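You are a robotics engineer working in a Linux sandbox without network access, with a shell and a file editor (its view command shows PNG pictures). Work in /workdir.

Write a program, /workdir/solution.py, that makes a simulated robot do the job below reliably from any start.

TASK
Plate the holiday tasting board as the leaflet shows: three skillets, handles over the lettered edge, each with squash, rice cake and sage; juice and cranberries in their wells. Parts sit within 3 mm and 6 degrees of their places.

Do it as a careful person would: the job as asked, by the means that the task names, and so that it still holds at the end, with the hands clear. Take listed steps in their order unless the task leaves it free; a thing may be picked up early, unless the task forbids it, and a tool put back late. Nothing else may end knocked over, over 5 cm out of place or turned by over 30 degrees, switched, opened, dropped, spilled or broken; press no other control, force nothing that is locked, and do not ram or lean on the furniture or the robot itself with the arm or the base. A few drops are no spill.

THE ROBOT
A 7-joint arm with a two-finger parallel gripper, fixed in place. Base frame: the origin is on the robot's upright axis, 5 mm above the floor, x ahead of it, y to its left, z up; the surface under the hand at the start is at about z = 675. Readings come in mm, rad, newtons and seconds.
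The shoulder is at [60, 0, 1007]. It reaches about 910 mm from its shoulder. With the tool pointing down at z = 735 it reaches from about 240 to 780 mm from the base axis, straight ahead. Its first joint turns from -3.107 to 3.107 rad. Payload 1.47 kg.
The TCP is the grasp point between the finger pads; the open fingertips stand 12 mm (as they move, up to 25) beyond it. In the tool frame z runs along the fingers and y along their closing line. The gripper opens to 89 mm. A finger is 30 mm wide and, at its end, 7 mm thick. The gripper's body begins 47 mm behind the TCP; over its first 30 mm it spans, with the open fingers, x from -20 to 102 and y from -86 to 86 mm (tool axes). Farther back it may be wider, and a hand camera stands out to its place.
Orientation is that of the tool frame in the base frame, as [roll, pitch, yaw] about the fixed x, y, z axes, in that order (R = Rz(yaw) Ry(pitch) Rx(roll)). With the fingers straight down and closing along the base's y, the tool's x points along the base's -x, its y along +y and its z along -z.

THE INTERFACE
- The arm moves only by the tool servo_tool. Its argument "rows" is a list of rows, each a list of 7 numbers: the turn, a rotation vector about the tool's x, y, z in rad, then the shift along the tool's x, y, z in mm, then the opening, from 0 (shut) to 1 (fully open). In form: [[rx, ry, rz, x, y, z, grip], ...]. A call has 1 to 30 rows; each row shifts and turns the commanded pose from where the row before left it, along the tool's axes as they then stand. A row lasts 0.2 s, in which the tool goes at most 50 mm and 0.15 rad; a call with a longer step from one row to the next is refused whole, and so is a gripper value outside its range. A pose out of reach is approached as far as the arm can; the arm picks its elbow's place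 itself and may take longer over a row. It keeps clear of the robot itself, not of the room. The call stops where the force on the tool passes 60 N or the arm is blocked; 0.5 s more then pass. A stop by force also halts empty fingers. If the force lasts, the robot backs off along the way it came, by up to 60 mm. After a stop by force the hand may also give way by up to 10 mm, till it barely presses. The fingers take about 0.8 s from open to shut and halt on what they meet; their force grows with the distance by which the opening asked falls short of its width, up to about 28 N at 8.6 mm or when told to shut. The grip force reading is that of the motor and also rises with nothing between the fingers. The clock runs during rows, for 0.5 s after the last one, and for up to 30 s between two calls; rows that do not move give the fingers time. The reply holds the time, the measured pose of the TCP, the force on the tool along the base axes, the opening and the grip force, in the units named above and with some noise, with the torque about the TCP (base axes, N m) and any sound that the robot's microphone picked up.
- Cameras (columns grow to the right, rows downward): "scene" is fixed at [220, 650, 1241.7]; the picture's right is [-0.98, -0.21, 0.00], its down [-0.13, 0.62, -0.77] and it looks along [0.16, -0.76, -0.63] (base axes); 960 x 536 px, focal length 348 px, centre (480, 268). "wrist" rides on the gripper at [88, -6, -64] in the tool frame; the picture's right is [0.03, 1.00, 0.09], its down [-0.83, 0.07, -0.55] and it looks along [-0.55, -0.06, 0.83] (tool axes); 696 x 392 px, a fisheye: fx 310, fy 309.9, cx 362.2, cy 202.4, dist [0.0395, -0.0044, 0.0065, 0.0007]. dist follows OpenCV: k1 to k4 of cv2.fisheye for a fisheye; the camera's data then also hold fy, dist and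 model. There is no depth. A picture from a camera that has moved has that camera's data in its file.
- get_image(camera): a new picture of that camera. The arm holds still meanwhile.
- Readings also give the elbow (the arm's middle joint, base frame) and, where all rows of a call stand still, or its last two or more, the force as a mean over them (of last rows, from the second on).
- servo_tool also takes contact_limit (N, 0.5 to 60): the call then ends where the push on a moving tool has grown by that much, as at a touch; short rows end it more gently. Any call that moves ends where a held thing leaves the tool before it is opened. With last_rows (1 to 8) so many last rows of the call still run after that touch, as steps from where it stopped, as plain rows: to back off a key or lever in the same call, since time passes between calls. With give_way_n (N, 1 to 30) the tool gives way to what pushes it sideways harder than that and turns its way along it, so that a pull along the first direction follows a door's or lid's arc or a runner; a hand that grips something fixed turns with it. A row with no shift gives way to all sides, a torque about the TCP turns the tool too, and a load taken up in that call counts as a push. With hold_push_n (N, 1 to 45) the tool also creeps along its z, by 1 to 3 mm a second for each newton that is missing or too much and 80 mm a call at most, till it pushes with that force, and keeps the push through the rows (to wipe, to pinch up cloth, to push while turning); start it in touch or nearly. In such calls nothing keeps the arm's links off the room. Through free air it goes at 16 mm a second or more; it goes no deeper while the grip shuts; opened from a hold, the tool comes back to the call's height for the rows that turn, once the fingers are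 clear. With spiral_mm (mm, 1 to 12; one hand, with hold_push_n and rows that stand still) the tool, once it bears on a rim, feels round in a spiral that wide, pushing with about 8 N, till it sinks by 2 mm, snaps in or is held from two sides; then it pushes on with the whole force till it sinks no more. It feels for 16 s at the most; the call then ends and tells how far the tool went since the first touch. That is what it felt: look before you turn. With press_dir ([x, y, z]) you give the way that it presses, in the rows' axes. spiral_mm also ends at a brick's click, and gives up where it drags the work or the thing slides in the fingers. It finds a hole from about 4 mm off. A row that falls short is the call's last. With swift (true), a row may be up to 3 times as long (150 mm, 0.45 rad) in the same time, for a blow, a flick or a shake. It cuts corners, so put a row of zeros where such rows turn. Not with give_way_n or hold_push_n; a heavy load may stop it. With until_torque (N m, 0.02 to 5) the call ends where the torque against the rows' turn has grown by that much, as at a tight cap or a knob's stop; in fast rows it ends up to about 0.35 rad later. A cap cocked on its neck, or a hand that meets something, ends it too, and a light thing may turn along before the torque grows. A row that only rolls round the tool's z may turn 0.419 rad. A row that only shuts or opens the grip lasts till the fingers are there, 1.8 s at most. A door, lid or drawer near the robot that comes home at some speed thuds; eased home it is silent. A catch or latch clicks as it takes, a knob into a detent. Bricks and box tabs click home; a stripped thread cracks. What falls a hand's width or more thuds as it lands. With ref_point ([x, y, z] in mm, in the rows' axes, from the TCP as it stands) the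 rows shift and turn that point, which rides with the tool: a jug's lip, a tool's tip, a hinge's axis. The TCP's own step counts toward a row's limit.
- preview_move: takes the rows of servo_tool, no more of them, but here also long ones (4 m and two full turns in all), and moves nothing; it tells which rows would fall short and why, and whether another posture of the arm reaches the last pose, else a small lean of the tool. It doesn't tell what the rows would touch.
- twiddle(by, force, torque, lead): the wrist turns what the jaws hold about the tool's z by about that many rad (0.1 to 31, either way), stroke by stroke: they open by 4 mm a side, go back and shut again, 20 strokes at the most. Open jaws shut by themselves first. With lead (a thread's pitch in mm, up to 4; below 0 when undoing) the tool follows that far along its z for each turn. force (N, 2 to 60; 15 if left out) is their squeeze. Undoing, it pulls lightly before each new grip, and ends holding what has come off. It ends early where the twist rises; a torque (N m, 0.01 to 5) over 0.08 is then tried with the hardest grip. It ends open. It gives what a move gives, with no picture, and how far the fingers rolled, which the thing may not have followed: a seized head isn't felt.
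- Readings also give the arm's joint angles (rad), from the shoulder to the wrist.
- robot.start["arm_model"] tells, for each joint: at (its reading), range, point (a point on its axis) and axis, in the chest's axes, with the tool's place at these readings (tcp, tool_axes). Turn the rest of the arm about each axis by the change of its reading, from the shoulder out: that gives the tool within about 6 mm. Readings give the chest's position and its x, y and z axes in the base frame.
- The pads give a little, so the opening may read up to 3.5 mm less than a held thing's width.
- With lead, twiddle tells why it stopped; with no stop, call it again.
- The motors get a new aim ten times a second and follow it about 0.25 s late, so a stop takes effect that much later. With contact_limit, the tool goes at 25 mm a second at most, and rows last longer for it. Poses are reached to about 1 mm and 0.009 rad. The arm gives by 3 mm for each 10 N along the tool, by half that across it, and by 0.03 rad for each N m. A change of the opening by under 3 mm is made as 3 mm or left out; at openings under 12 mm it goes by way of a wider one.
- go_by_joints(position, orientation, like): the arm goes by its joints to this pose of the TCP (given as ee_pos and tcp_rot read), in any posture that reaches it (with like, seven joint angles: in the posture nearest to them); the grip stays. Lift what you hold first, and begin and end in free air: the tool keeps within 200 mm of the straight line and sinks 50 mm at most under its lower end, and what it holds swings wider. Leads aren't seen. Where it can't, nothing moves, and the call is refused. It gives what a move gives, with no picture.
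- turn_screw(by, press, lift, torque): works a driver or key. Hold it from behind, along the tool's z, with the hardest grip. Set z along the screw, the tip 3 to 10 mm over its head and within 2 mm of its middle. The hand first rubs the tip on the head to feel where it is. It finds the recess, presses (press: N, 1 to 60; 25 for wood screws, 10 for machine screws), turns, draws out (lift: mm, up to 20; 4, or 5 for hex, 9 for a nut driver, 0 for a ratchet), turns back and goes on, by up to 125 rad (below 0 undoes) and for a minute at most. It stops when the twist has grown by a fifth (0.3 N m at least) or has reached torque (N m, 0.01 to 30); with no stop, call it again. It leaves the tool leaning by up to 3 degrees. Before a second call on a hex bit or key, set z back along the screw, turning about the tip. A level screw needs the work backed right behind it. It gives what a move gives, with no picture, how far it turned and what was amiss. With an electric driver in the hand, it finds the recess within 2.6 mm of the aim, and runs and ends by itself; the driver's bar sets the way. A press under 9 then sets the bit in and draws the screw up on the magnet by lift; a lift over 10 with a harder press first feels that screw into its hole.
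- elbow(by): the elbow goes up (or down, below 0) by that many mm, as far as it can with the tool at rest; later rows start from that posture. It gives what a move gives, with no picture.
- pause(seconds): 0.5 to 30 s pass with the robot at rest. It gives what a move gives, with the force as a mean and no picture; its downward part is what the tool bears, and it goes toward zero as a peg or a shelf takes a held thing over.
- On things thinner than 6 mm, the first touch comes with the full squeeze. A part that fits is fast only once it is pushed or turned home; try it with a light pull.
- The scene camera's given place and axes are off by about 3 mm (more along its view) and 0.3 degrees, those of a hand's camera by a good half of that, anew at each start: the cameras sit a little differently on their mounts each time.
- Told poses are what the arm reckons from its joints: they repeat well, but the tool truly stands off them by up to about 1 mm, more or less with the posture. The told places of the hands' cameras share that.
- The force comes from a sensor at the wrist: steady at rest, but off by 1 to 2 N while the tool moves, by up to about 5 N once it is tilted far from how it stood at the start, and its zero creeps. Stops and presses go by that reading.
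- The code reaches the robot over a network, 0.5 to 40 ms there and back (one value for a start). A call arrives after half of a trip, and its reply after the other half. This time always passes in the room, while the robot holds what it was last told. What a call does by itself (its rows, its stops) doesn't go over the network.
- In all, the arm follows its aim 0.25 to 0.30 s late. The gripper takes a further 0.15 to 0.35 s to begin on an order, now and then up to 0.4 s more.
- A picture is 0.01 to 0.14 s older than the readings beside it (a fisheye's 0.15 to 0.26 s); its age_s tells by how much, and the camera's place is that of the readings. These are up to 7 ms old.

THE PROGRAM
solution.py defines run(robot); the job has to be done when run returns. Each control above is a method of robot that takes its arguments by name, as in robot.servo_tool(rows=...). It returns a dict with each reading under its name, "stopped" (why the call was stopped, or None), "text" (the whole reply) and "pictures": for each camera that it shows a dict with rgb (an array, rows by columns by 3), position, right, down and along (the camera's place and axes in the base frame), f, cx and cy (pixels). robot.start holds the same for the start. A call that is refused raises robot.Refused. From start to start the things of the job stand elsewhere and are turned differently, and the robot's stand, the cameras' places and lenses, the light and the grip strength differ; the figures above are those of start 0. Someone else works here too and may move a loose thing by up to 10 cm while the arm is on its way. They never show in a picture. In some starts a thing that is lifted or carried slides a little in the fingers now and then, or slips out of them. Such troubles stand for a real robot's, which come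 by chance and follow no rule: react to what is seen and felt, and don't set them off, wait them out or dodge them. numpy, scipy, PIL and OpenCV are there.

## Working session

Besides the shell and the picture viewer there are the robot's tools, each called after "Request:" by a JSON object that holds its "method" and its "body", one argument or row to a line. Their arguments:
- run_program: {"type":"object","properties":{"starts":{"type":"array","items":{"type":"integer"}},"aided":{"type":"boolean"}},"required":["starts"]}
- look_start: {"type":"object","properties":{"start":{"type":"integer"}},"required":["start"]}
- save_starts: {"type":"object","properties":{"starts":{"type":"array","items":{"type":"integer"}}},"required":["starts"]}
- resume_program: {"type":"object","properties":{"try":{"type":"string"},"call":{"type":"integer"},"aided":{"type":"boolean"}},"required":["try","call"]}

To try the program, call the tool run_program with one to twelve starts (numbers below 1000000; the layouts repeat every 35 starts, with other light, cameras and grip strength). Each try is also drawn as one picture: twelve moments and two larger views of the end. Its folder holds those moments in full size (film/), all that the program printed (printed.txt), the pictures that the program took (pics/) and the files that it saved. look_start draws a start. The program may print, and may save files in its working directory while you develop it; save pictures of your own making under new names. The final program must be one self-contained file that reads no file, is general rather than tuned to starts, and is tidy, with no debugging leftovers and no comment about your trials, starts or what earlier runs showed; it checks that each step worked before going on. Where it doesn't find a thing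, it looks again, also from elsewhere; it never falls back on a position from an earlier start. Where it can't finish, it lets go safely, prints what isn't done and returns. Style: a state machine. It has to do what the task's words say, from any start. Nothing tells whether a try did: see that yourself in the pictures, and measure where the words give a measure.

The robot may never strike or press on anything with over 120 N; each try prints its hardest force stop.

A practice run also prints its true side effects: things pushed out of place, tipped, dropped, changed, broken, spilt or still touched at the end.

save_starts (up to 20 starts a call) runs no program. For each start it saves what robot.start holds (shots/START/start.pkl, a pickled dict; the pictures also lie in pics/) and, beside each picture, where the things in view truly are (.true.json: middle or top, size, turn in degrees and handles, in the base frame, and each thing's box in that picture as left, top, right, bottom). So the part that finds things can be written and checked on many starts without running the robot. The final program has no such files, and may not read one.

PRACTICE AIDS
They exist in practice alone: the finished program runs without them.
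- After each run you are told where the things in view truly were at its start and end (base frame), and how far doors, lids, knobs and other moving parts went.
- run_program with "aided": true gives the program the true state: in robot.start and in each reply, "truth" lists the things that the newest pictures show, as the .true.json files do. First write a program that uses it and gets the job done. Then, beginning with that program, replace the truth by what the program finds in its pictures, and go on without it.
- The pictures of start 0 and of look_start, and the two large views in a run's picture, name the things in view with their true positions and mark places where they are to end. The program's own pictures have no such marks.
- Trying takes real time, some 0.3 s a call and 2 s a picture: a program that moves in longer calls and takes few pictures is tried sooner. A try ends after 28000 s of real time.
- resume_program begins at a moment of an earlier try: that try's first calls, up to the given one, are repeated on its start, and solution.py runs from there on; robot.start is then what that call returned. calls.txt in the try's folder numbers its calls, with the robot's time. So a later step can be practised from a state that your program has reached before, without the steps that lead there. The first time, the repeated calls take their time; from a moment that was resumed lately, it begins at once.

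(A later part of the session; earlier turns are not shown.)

Request:
{"method": "run_program", "body": {
  "starts": [49,50,51,54,55,56,57,58,59],
  "aided": true
}}

```text
start 49: the program ran to its end; ended at 1023 s after 730 calls; force stops 0; side effects: none; picture: runs/026_start49/film.png
truly, at the start (base frame, mm): tasting board middle [449.0, 6.0, 670.0], turned -82.0 degrees; mini skillet middle [434.0, -257.0, 670.0], turned 83.0 degrees; small juice bottle middle [485.0, -448.0, 700.0], turned -101.0 degrees; squash slice middle [373.0, 270.0, 671.0], turned 70.0 degrees; rice cake middle [362.0, 347.0, 673.0], turned -95.0 degrees; sage tip middle [370.0, 404.0, 673.0], turned -48.0 degrees; mini skillet middle [580.0, -291.0, 670.0], turned -6.0 degrees; small juice bottle middle [456.0, -359.0, 700.0], turned 135.0 degrees; squash slice middle [461.0, 272.0, 671.0], turned 173.0 degrees; rice cake middle [429.0, 333.0, 673.0], turned 20.0 degrees; sage tip middle [445.0, 407.0, 673.0], turned -40.0 degrees; mini skillet middle [845.0, -252.0, 670.0], turned -65.0 degrees; small juice bottle middle [728.0, -187.0, 700.0], turned 10.0 degrees; squash slice middle [539.0, 256.0, 671.0], turned 33.0 degrees; rice cake middle [504.0, 320.0, 673.0], turned 170.0 degrees; sage tip middle [521.0, 409.0, 673.0], turned -32.0 degrees
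truly, at the end (base frame, mm): tasting board middle [449.0, 6.0, 670.0], turned -82.0 degrees; mini skillet middle [401.0, 0.0, 683.0], turned -82.0 degrees; small juice bottle middle [503.0, 13.0, 712.0], turned -84.0 degrees; squash slice middle [409.0, 101.0, 684.0], turned 63.0 degrees; rice cake middle [408.0, 101.0, 701.0], turned -103.0 degrees; sage tip middle [409.0, 100.0, 718.0], turned -82.0 degrees; mini skillet middle [387.0, 98.0, 683.0], turned -82.0 degrees; small juice bottle middle [470.0, -272.0, 676.0], turned -33.0 degrees; squash slice middle [423.0, 2.0, 684.0], turned 165.0 degrees; rice cake middle [423.0, 2.0, 701.0], turned 18.0 degrees; sage tip middle [422.0, 1.0, 718.0], turned -83.0 degrees; mini skillet middle [414.0, -98.0, 683.0], turned -83.0 degrees; small juice bottle middle [575.0, -330.0, 700.0], turned -46.0 degrees; squash slice middle [436.0, -95.0, 684.0], turned 36.0 degrees; rice cake middle [436.0, -95.0, 701.0], turned 160.0 degrees; sage tip middle [435.0, -96.0, 718.0], turned -82.0 degrees
SET_DOWN: something is in the way of the fallen bottle
SET_DOWN: something is in the way of the fallen bottle
SET_DOWN: something is in the way of the fallen bottle
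SET_DOWN: something is in the way of the fallen bottle
SET_DOWN: something is in the way of the fallen bottle
SET_DOWN: something is in the way of the fallen bottle
SET_DOWN: something is in the way of the fallen bottle
SET_DOWN: something is in the way of the fallen bottle
SET_DOWN: something is in the way of the fallen bottle
SET_DOWN: something is in the way of the fallen bottle
SET_DOWN: something is in the way of the fallen bottle
SET_DOWN: something is in the way of the fallen bottle
SET_DOWN: something is in the way of the fallen bottle
SET_DOWN: something is in the way of the fallen bottle
SET_DOWN: something is in the way of the fallen bottle
SET_DOWN: something is in the way of the fallen bottle
SET_DOWN: something is in the way of the fallen bottle
SET_DOWN: something is in the way of the fallen bottle
SET_DOWN: something is in the way of the fallen bottle
SET_DOWN: something is in the way of the fallen bottle
SET_DOWN: something is in the way of the fallen bottle
SET_DOWN: something is in the way of the fallen bottle
SET_DOWN: something is in the way of the fallen bottle
SET_DOWN: something is in the way of the fallen bottle
SET_DOWN: something is in the way of the fallen bottle
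SET_DOWN: something is in the way of the fallen bottle
SET_DOWN: something is in the way of the fallen bottle
SET_DOWN: something is in the way of the fallen bottle
SET_DOWN: something is in the way of the fallen bottle
SET_DOWN: something is in the way of the fallen bottle
SET_DOWN: something is in the way of the fallen bottle
SET_DOWN: something is in the way of the fallen bottle
Not done: juice bottle 2, juice bottle 3

start 50: the program ran to its end; ended at 977 s after 733 calls; force stops 0; side effects: none; picture: runs/026_start50/film.png
truly, at the start (base frame, mm): tasting board middle [478.0, 95.0, 684.0], turned 107.0 degrees; mini skillet middle [450.0, -192.0, 684.0], turned -35.0 degrees; small juice bottle middle [686.0, -262.0, 712.0], turned 107.0 degrees; squash slice middle [358.0, 339.0, 685.0], turned -49.0 degrees; rice cake middle [342.0, 423.0, 687.0], turned -113.0 degrees; sage tip middle [354.0, 485.0, 687.0], turned -43.0 degrees; mini skillet middle [549.0, -317.0, 684.0], turned 112.0 degrees; small juice bottle middle [659.0, 40.0, 712.0], turned 46.0 degrees; squash slice middle [447.0, 351.0, 685.0], turned -103.0 degrees; rice cake middle [425.0, 404.0, 687.0], turned 122.0 degrees; sage tip middle [430.0, 494.0, 687.0], turned -35.0 degrees; mini skillet middle [702.0, -84.0, 684.0], turned 25.0 degrees; small juice bottle middle [853.0, -105.0, 712.0], turned 8.0 degrees; squash slice middle [526.0, 368.0, 685.0], turned 115.0 degrees; rice cake middle [512.0, 425.0, 687.0], turned -127.0 degrees; sage tip middle [505.0, 503.0, 687.0], turned -27.0 degrees
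truly, at the end (base frame, mm): tasting board middle [478.0, 95.0, 684.0], turned 107.0 degrees; mini skillet middle [529.0, 110.0, 696.0], turned 107.0 degrees; small juice bottle middle [441.0, 18.0, 724.0], turned 108.0 degrees; squash slice middle [538.0, -4.0, 697.0], turned -58.0 degrees; rice cake middle [537.0, 2.0, 713.0], turned -110.0 degrees; sage tip middle [539.0, 196.0, 705.0], turned -79.0 degrees; mini skillet middle [560.0, 9.0, 696.0], turned 107.0 degrees; small juice bottle middle [423.0, 79.0, 724.0], turned 48.0 degrees; squash slice middle [476.0, 205.0, 697.0], turned -149.0 degrees; rice cake middle [506.0, 103.0, 713.0], turned 127.0 degrees; sage tip middle [538.0, 3.0, 730.0], turned -73.0 degrees; mini skillet middle [499.0, 211.0, 696.0], turned 107.0 degrees; small juice bottle middle [460.0, -43.0, 724.0], turned 54.0 degrees; squash slice middle [507.0, 102.0, 697.0], turned 43.0 degrees; rice cake middle [476.0, 204.0, 713.0], turned -126.0 degrees; sage tip middle [508.0, 103.0, 730.0], turned -73.0 degrees
GRASP: the squash is not under the fingers
GRASP: the fingers did not get hold of the squash
GRASP: the fingers did not get hold of the rice cake
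LOOK: there is no way to take the sage
LOOK: there is no way to take the sage
LOOK: there is no way to take the sage
LOOK: there is no way to take the sage
Not done: sage 3

start 51: the program ran to its end; ended at 1221 s after 904 calls; force stops 0; side effects: none; picture: runs/026_start51/film.png
truly, at the start (base frame, mm): tasting board middle [562.0, 58.0, 787.0], turned -87.0 degrees; mini skillet middle [393.0, -41.0, 787.0], turned 3.0 degrees; small juice bottle middle [562.0, -406.0, 817.0], turned 110.0 degrees; squash slice middle [402.0, 321.0, 788.0], turned -27.0 degrees; rice cake middle [389.0, 406.0, 790.0], turned 17.0 degrees; sage tip middle [388.0, 476.0, 790.0], turned -45.0 degrees; mini skillet middle [559.0, -210.0, 787.0], turned -176.0 degrees; small juice bottle middle [597.0, -307.0, 817.0], turned -5.0 degrees; squash slice middle [478.0, 317.0, 788.0], turned 117.0 degrees; rice cake middle [475.0, 388.0, 790.0], turned 160.0 degrees; sage tip middle [477.0, 484.0, 790.0], turned -37.0 degrees; mini skillet middle [833.0, -289.0, 787.0], turned 78.0 degrees; small juice bottle middle [406.0, -190.0, 817.0], turned 39.0 degrees; squash slice middle [564.0, 351.0, 788.0], turned -162.0 degrees; rice cake middle [582.0, 414.0, 790.0], turned -175.0 degrees; sage tip middle [567.0, 493.0, 790.0], turned -29.0 degrees
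truly, at the end (base frame, mm): tasting board middle [562.0, 57.0, 787.0], turned -87.0 degrees; mini skillet middle [508.0, 55.0, 800.0], turned -87.0 degrees; small juice bottle middle [623.0, 60.0, 830.0], turned 115.0 degrees; squash slice middle [528.0, 166.0, 801.0], turned -39.0 degrees; rice cake middle [532.0, 55.0, 818.0], turned 5.0 degrees; sage tip middle [532.0, 55.0, 837.0], turned -88.0 degrees; mini skillet middle [503.0, 165.0, 800.0], turned -87.0 degrees; small juice bottle middle [703.0, 32.0, 793.0], turned -100.0 degrees; squash slice middle [537.0, -55.0, 801.0], turned -117.0 degrees; rice cake middle [537.0, -55.0, 818.0], turned 148.0 degrees; sage tip middle [537.0, -56.0, 837.0], turned -87.0 degrees; mini skillet middle [512.0, -56.0, 800.0], turned -87.0 degrees; small juice bottle middle [620.0, 128.0, 830.0], turned 79.0 degrees; squash slice middle [532.0, 56.0, 801.0], turned -159.0 degrees; rice cake middle [582.0, 414.0, 790.0], turned -175.0 degrees; sage tip middle [567.0, 493.0, 790.0], turned -29.0 degrees
GRASP: the skillet is not under the fingers
GRASP: the squash is not under the fingers
GRASP: the squash is not under the fingers
GRASP: the squash is not under the fingers
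GRASP: the squash is not under the fingers
GRASP: the fingers met something on their way to the squash
GRASP: the squash is not under the fingers
CARRY: the juice bottle did not get there: None
CARRY: the juice bottle did not get there: None
CARRY: the juice bottle did not get there: None
CARRY: the juice bottle did not get there: None
CARRY: the juice bottle did not get there: None
CARRY: the juice bottle did not get there: None
CARRY: the juice bottle did not get there: None
CARRY: the juice bottle did not get there: None
Not done: squash 1, rice cake 1, sage 1, juice bottle 3

start 54: the program ran to its end; ended at 943 s after 685 calls; force stops 0; side effects: none; picture: runs/026_start54/film.png
truly, at the start (base frame, mm): tasting board middle [447.0, 36.0, 737.0], turned -94.0 degrees; mini skillet middle [248.0, -327.0, 737.0], turned 152.0 degrees; small juice bottle middle [254.0, -64.0, 769.0], turned 88.0 degrees; squash slice middle [297.0, 297.0, 738.0], turned -28.0 degrees; rice cake middle [299.0, 367.0, 740.0], turned -173.0 degrees; sage tip middle [322.0, 445.0, 740.0], turned -50.0 degrees; mini skillet middle [657.0, -491.0, 737.0], turned 52.0 degrees; small juice bottle middle [480.0, -246.0, 769.0], turned 33.0 degrees; squash slice middle [405.0, 289.0, 738.0], turned 86.0 degrees; rice cake middle [426.0, 387.0, 740.0], turned 82.0 degrees; sage tip middle [418.0, 446.0, 740.0], turned -42.0 degrees; mini skillet middle [609.0, -294.0, 737.0], turned 93.0 degrees; small juice bottle middle [517.0, -410.0, 769.0], turned 129.0 degrees; squash slice middle [521.0, 284.0, 738.0], turned 3.0 degrees; rice cake middle [499.0, 359.0, 740.0], turned 139.0 degrees; sage tip middle [515.0, 446.0, 740.0], turned -34.0 degrees
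truly, at the end (base frame, mm): tasting board middle [447.0, 36.0, 737.0], turned -94.0 degrees; mini skillet middle [400.0, 151.0, 751.0], turned -94.0 degrees; small juice bottle middle [254.0, -64.0, 769.0], turned 88.0 degrees; squash slice middle [417.0, 38.0, 752.0], turned -37.0 degrees; rice cake middle [410.0, -73.0, 770.0], turned -175.0 degrees; sage tip middle [410.0, -72.0, 789.0], turned -94.0 degrees; mini skillet middle [386.0, -71.0, 751.0], turned -93.0 degrees; small juice bottle middle [508.0, 31.0, 783.0], turned 45.0 degrees; squash slice middle [411.0, -73.0, 752.0], turned 76.0 degrees; rice cake middle [424.0, 148.0, 770.0], turned 74.0 degrees; sage tip middle [424.0, 149.0, 789.0], turned -94.0 degrees; mini skillet middle [392.0, 40.0, 751.0], turned -94.0 degrees; small juice bottle middle [512.0, 99.0, 783.0], turned -172.0 degrees; squash slice middle [425.0, 149.0, 752.0], turned -1.0 degrees; rice cake middle [417.0, 38.0, 770.0], turned 135.0 degrees; sage tip middle [416.0, 38.0, 789.0], turned -94.0 degrees
TAKE_STOCK: the hand did not get there: stopped in row 10: the arm was blocked (arm near the robot's body); the commanded pose is now the measured one
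Not done: juice bottle 3

start 55: the program ran to its end; ended at 815 s after 566 calls; force stops 0; side effects: none; picture: runs/026_start55/film.png
truly, at the start (base frame, mm): tasting board middle [468.0, -54.0, 705.0], turned -152.0 degrees; mini skillet middle [310.0, -364.0, 705.0], turned -27.0 degrees; small juice bottle middle [332.0, -520.0, 737.0], turned 111.0 degrees; squash slice middle [365.0, 169.0, 706.0], turned 53.0 degrees; rice cake middle [352.0, 253.0, 708.0], turned 162.0 degrees; sage tip middle [372.0, 304.0, 707.0], turned -56.0 degrees; mini skillet middle [482.0, -305.0, 705.0], turned -25.0 degrees; small juice bottle middle [397.0, -509.0, 737.0], turned 176.0 degrees; squash slice middle [429.0, 179.0, 706.0], turned 123.0 degrees; rice cake middle [426.0, 245.0, 708.0], turned 30.0 degrees; sage tip middle [446.0, 296.0, 707.0], turned -48.0 degrees; mini skillet middle [601.0, -370.0, 705.0], turned 1.0 degrees; small juice bottle middle [431.0, -418.0, 737.0], turned 121.0 degrees; squash slice middle [516.0, 177.0, 706.0], turned 19.0 degrees; rice cake middle [490.0, 230.0, 708.0], turned 138.0 degrees; sage tip middle [519.0, 289.0, 707.0], turned -40.0 degrees
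truly, at the end (base frame, mm): tasting board middle [410.0, -96.0, 705.0], turned -152.0 degrees; mini skillet middle [303.0, -100.0, 719.0], turned -152.0 degrees; small juice bottle middle [535.0, -88.0, 751.0], turned 109.0 degrees; squash slice middle [481.0, -28.0, 720.0], turned 36.0 degrees; rice cake middle [430.0, 153.0, 708.0], turned 161.0 degrees; sage tip middle [481.0, -27.0, 757.0], turned 28.0 degrees; mini skillet middle [387.0, -55.0, 719.0], turned -152.0 degrees; small juice bottle middle [484.0, -115.0, 751.0], turned 174.0 degrees; squash slice middle [427.0, 7.0, 730.0], turned 119.0 degrees; rice cake middle [481.0, -28.0, 738.0], turned 28.0 degrees; sage tip middle [398.0, -73.0, 757.0], turned 29.0 degrees; mini skillet middle [472.0, -10.0, 719.0], turned -152.0 degrees; small juice bottle middle [434.0, -142.0, 751.0], turned 120.0 degrees; squash slice middle [398.0, -72.0, 720.0], turned 17.0 degrees; rice cake middle [397.0, -73.0, 738.0], turned 136.0 degrees; sage tip middle [519.0, 289.0, 707.0], turned -40.0 degrees
CARRY: the board is not where it was
GRASP: the skillet does not stay level when held by its handle
LOOK: there is no way to take the squash
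LOOK: there is no way to take the squash
LOOK: there is no way to take the squash
LOOK: there is no way to take the squash
LOOK: there is no way to take the squash
LOOK: there is no way to take the squash
LOOK: there is no way to take the squash
Not done: squash 3, rice cake 3, sage 3

start 56: the program ran to its end; ended at 744 s after 556 calls; force stops 0; side effects: none; picture: runs/026_start56/film.png
truly, at the start (base frame, mm): tasting board middle [480.0, -103.0, 706.0], turned -114.0 degrees; mini skillet middle [321.0, 8.0, 706.0], turned -169.0 degrees; small juice bottle middle [380.0, -590.0, 737.0], turned -58.0 degrees; squash slice middle [476.0, 188.0, 707.0], turned -21.0 degrees; rice cake middle [479.0, 249.0, 709.0], turned -166.0 degrees; sage tip middle [496.0, 311.0, 708.0], turned -55.0 degrees; mini skillet middle [377.0, -376.0, 706.0], turned -2.0 degrees; small juice bottle middle [272.0, -339.0, 737.0], turned -135.0 degrees; squash slice middle [570.0, 183.0, 707.0], turned 53.0 degrees; rice cake middle [553.0, 255.0, 709.0], turned -61.0 degrees; sage tip middle [577.0, 305.0, 708.0], turned -47.0 degrees; mini skillet middle [551.0, -450.0, 706.0], turned 49.0 degrees; small juice bottle middle [576.0, -592.0, 737.0], turned 127.0 degrees; squash slice middle [655.0, 147.0, 707.0], turned -158.0 degrees; rice cake middle [634.0, 233.0, 709.0], turned 76.0 degrees; sage tip middle [658.0, 299.0, 708.0], turned -39.0 degrees
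truly, at the end (base frame, mm): tasting board middle [480.0, -103.0, 706.0], turned -114.0 degrees; mini skillet middle [434.0, -82.0, 720.0], turned -114.0 degrees; small juice bottle middle [698.0, -108.0, 711.0], turned -13.0 degrees; squash slice middle [413.0, -185.0, 721.0], turned -41.0 degrees; rice cake middle [497.0, 3.0, 738.0], turned -175.0 degrees; sage tip middle [497.0, 2.0, 758.0], turned -115.0 degrees; mini skillet middle [477.0, 13.0, 720.0], turned -114.0 degrees; small juice bottle middle [532.0, -125.0, 751.0], turned -130.0 degrees; squash slice middle [497.0, 3.0, 721.0], turned 44.0 degrees; rice cake middle [455.0, -91.0, 738.0], turned -70.0 degrees; sage tip middle [455.0, -91.0, 758.0], turned -115.0 degrees; mini skillet middle [391.0, -176.0, 720.0], turned -114.0 degrees; small juice bottle middle [558.0, -69.0, 751.0], turned 132.0 degrees; squash slice middle [455.0, -91.0, 721.0], turned -167.0 degrees; rice cake middle [412.0, -185.0, 738.0], turned 67.0 degrees; sage tip middle [412.0, -185.0, 758.0], turned -114.0 degrees
GRASP: the squash is not under the fingers
LOOK: there is no way to take the fallen bottle
LOOK: there is no way to take the fallen bottle
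LOOK: there is no way to take the fallen bottle
LOOK: there is no way to take the fallen bottle
LOOK: there is no way to take the fallen bottle
LOOK: there is no way to take the fallen bottle
LOOK: there is no way to take the fallen bottle
Not done: juice bottle 3

start 57: the program ran to its end; ended at 878 s after 628 calls; force stops 0; side effects: none; picture: runs/026_start57/film.png
truly, at the start (base frame, mm): tasting board middle [444.0, -49.0, 760.0], turned 68.0 degrees; mini skillet middle [343.0, -292.0, 760.0], turned 88.0 degrees; small juice bottle middle [392.0, -464.0, 788.0], turned 108.0 degrees; squash slice middle [457.0, 235.0, 761.0], turned 92.0 degrees; rice cake middle [478.0, 303.0, 763.0], turned 91.0 degrees; sage tip middle [475.0, 378.0, 763.0], turned -63.0 degrees; mini skillet middle [505.0, -352.0, 760.0], turned 45.0 degrees; small juice bottle middle [306.0, -414.0, 788.0], turned -168.0 degrees; squash slice middle [523.0, 233.0, 761.0], turned -7.0 degrees; rice cake middle [551.0, 298.0, 763.0], turned -115.0 degrees; sage tip middle [557.0, 359.0, 763.0], turned -55.0 degrees; mini skillet middle [713.0, -348.0, 760.0], turned 72.0 degrees; small juice bottle middle [513.0, -443.0, 788.0], turned -26.0 degrees; squash slice middle [590.0, 185.0, 761.0], turned -53.0 degrees; rice cake middle [634.0, 255.0, 763.0], turned 5.0 degrees; sage tip middle [640.0, 340.0, 763.0], turned -47.0 degrees
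truly, at the end (base frame, mm): tasting board middle [444.0, -49.0, 760.0], turned 68.0 degrees; mini skillet middle [452.0, -169.0, 772.0], turned 67.0 degrees; small juice bottle middle [366.0, -87.0, 800.0], turned 115.0 degrees; squash slice middle [512.0, 38.0, 773.0], turned 84.0 degrees; rice cake middle [430.0, -160.0, 789.0], turned 79.0 degrees; sage tip middle [431.0, -160.0, 806.0], turned -113.0 degrees; mini skillet middle [494.0, -69.0, 772.0], turned 70.0 degrees; small juice bottle middle [390.0, -27.0, 800.0], turned -160.0 degrees; squash slice middle [430.0, -160.0, 773.0], turned -29.0 degrees; rice cake middle [512.0, 38.0, 789.0], turned -111.0 degrees; sage tip middle [471.0, -61.0, 806.0], turned -112.0 degrees; mini skillet middle [534.0, 29.0, 772.0], turned 66.0 degrees; small juice bottle middle [342.0, -145.0, 800.0], turned -18.0 degrees; squash slice middle [472.0, -62.0, 773.0], turned -59.0 degrees; rice cake middle [471.0, -62.0, 789.0], turned 3.0 degrees; sage tip middle [513.0, 38.0, 806.0], turned -113.0 degrees
The board is plated.

start 58: the program ran to its end; ended at 965 s after 712 calls; force stops 0; side effects: none; picture: runs/026_start58/film.png
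truly, at the start (base frame, mm): tasting board middle [569.0, 43.0, 747.0], turned -177.0 degrees; mini skillet middle [448.0, -226.0, 747.0], turned -95.0 degrees; small juice bottle middle [640.0, -452.0, 776.0], turned 165.0 degrees; squash slice middle [463.0, 265.0, 748.0], turned -144.0 degrees; rice cake middle [427.0, 322.0, 750.0], turned 176.0 degrees; sage tip middle [418.0, 394.0, 749.0], turned -36.0 degrees; mini skillet middle [613.0, -229.0, 747.0], turned 17.0 degrees; small juice bottle middle [675.0, -333.0, 776.0], turned -13.0 degrees; squash slice middle [523.0, 266.0, 748.0], turned 160.0 degrees; rice cake middle [515.0, 341.0, 750.0], turned -10.0 degrees; sage tip middle [490.0, 413.0, 749.0], turned -28.0 degrees; mini skillet middle [702.0, -176.0, 747.0], turned 24.0 degrees; small juice bottle middle [526.0, -84.0, 776.0], turned 31.0 degrees; squash slice middle [587.0, 297.0, 748.0], turned -30.0 degrees; rice cake middle [577.0, 380.0, 750.0], turned 93.0 degrees; sage tip middle [562.0, 431.0, 749.0], turned -20.0 degrees
truly, at the end (base frame, mm): tasting board middle [569.0, 43.0, 747.0], turned -177.0 degrees; mini skillet middle [567.0, 94.0, 760.0], turned -178.0 degrees; small juice bottle middle [693.0, -6.0, 789.0], turned 168.0 degrees; squash slice middle [667.0, 76.0, 761.0], turned -68.0 degrees; rice cake middle [668.0, 76.0, 777.0], turned 163.0 degrees; sage tip middle [467.0, 66.0, 795.0], turned 3.0 degrees; mini skillet middle [667.0, 98.0, 760.0], turned -177.0 degrees; small juice bottle middle [632.0, -9.0, 789.0], turned -10.0 degrees; squash slice middle [567.0, 72.0, 761.0], turned 162.0 degrees; rice cake middle [568.0, 71.0, 777.0], turned -24.0 degrees; sage tip middle [569.0, 71.0, 795.0], turned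 3.0 degrees; mini skillet middle [465.0, 89.0, 760.0], turned -177.0 degrees; small juice bottle middle [572.0, -12.0, 789.0], turned 33.0 degrees; squash slice middle [467.0, 66.0, 761.0], turned 4.0 degrees; rice cake middle [467.0, 66.0, 777.0], turned 81.0 degrees; sage tip middle [669.0, 76.0, 795.0], turned 3.0 degrees
GRASP: the skillet does not stay level when held by its handle
GRASP: the sage is not under the fingers
GRASP: the fingers met something on their way to the sage
The board is plated.

start 59: the program ran to its end; ended at 933 s after 671 calls; force stops 0; side effects: none; picture: runs/026_start59/film.png
truly, at the start (base frame, mm): tasting board middle [426.0, -76.0, 842.0], turned 168.0 degrees; mini skillet middle [296.0, -465.0, 842.0], turned -177.0 degrees; small juice bottle middle [596.0, -537.0, 879.0], turned 12.0 degrees; squash slice middle [431.0, 135.0, 843.0], turned -106.0 degrees; rice cake middle [408.0, 201.0, 845.0], turned 98.0 degrees; sage tip middle [405.0, 294.0, 844.0], turned -46.0 degrees; mini skillet middle [449.0, -346.0, 842.0], turned 14.0 degrees; small juice bottle middle [587.0, -391.0, 879.0], turned -120.0 degrees; squash slice middle [508.0, 133.0, 843.0], turned -155.0 degrees; rice cake middle [488.0, 219.0, 845.0], turned 10.0 degrees; sage tip middle [497.0, 301.0, 844.0], turned -38.0 degrees; mini skillet middle [802.0, -374.0, 842.0], turned 85.0 degrees; small juice bottle middle [587.0, -323.0, 879.0], turned -32.0 degrees; squash slice middle [603.0, 122.0, 843.0], turned 89.0 degrees; rice cake middle [608.0, 232.0, 845.0], turned -140.0 degrees; sage tip middle [589.0, 307.0, 844.0], turned -30.0 degrees
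truly, at the end (base frame, mm): tasting board middle [426.0, -76.0, 842.0], turned 168.0 degrees; mini skillet middle [327.0, 4.0, 858.0], turned 168.0 degrees; small juice bottle middle [549.0, -166.0, 895.0], turned 16.0 degrees; squash slice middle [546.0, -70.0, 859.0], turned -101.0 degrees; rice cake middle [546.0, -70.0, 880.0], turned 85.0 degrees; sage tip middle [434.0, -45.0, 902.0], turned -13.0 degrees; mini skillet middle [439.0, -22.0, 858.0], turned 167.0 degrees; small juice bottle middle [481.0, -153.0, 895.0], turned -115.0 degrees; squash slice middle [484.0, 8.0, 864.0], turned -145.0 degrees; rice cake middle [434.0, -45.0, 880.0], turned -6.0 degrees; sage tip middle [499.0, 301.0, 844.0], turned -39.0 degrees; mini skillet middle [551.0, -45.0, 858.0], turned 168.0 degrees; small juice bottle middle [414.0, -137.0, 895.0], turned -29.0 degrees; squash slice middle [434.0, -45.0, 859.0], turned 76.0 degrees; rice cake middle [608.0, 232.0, 845.0], turned -140.0 degrees; sage tip middle [546.0, -70.0, 902.0], turned -12.0 degrees
GRASP: the skillet does not stay level when held by its handle
CARRY: the board is not where it was
CARRY: the skillet did not get there: None
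LOOK: there is no way to take the squash
LOOK: there is no way to take the squash
LOOK: there is no way to take the squash
LOOK: there is no way to take the squash
LOOK: there is no way to take the squash
LOOK: there is no way to take the squash
LOOK: there is no way to take the squash
Not done: squash 3, rice cake 3, sage 3
```

```bash
cd /workdir && ls src dev runs && wc -l src/*
```

```text
dev:
aided_job.py
base.py
cam.py
colours.py
crops.py
ed.py
errs.py
exp_rice.py
exp_skillet.py
geom1.py
geom2.py
lib.py
logwrap.py
mksweeps.py
plantest.py
rep.py
sag.py
sheet.py
show.py
slides.py
t1.py
t10.py
t11.py
t12.py
t13.py
t14.py
t15.py
t16.py
t2.py
t20.py
t21.py
t22.py
t23.py
t3.py
t4.py
t5.py
t6.py
t7.py
t8.py
t9.py
t9b.py
x_drop.py

runs:
002_start0
003_start4
004_start0
005_start0
006_start0
008_start0
009_start0
010_start1
010_start5
010_start7
011_start5
011_start7
012_start2
012_start3
013_start3
014_start3
015_start3
016_start3
017_start16
017_start3
018_start14
018_start16
018_start22
018_start3
019_start14
020_start22
020_start3
020_start5
020_start7
021_start0
021_start1
021_start10
021_start11
021_start15
021_start19
021_start21
021_start24
021_start6
021_start8
022_start12
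022_start13
022_start15
022_start17
022_start18
022_start2
022_start20
022_start23
022_start24
022_start4
022_start9
023_start13
023_start17
023_start18
023_start4
023_start9
024_start13
024_start17
024_start18
024_start39
024_start4
024_start48
024_start52
024_start53
025_start35
025_start36
025_start37
025_start38
025_start40
025_start41
025_start42
025_start43
025_start44
025_start45
025_start46
025_start47
026_start49
026_start50
026_start51
026_start54
026_start55
026_start56
026_start57
026_start58
026_start59

src:
a_core.py
b_things.py
c_vision.py
d_plan.py
e_job.py
  261 src/a_core.py
  233 src/b_things.py
  498 src/c_vision.py
  268 src/d_plan.py
  572 src/e_job.py
 1832 total
```

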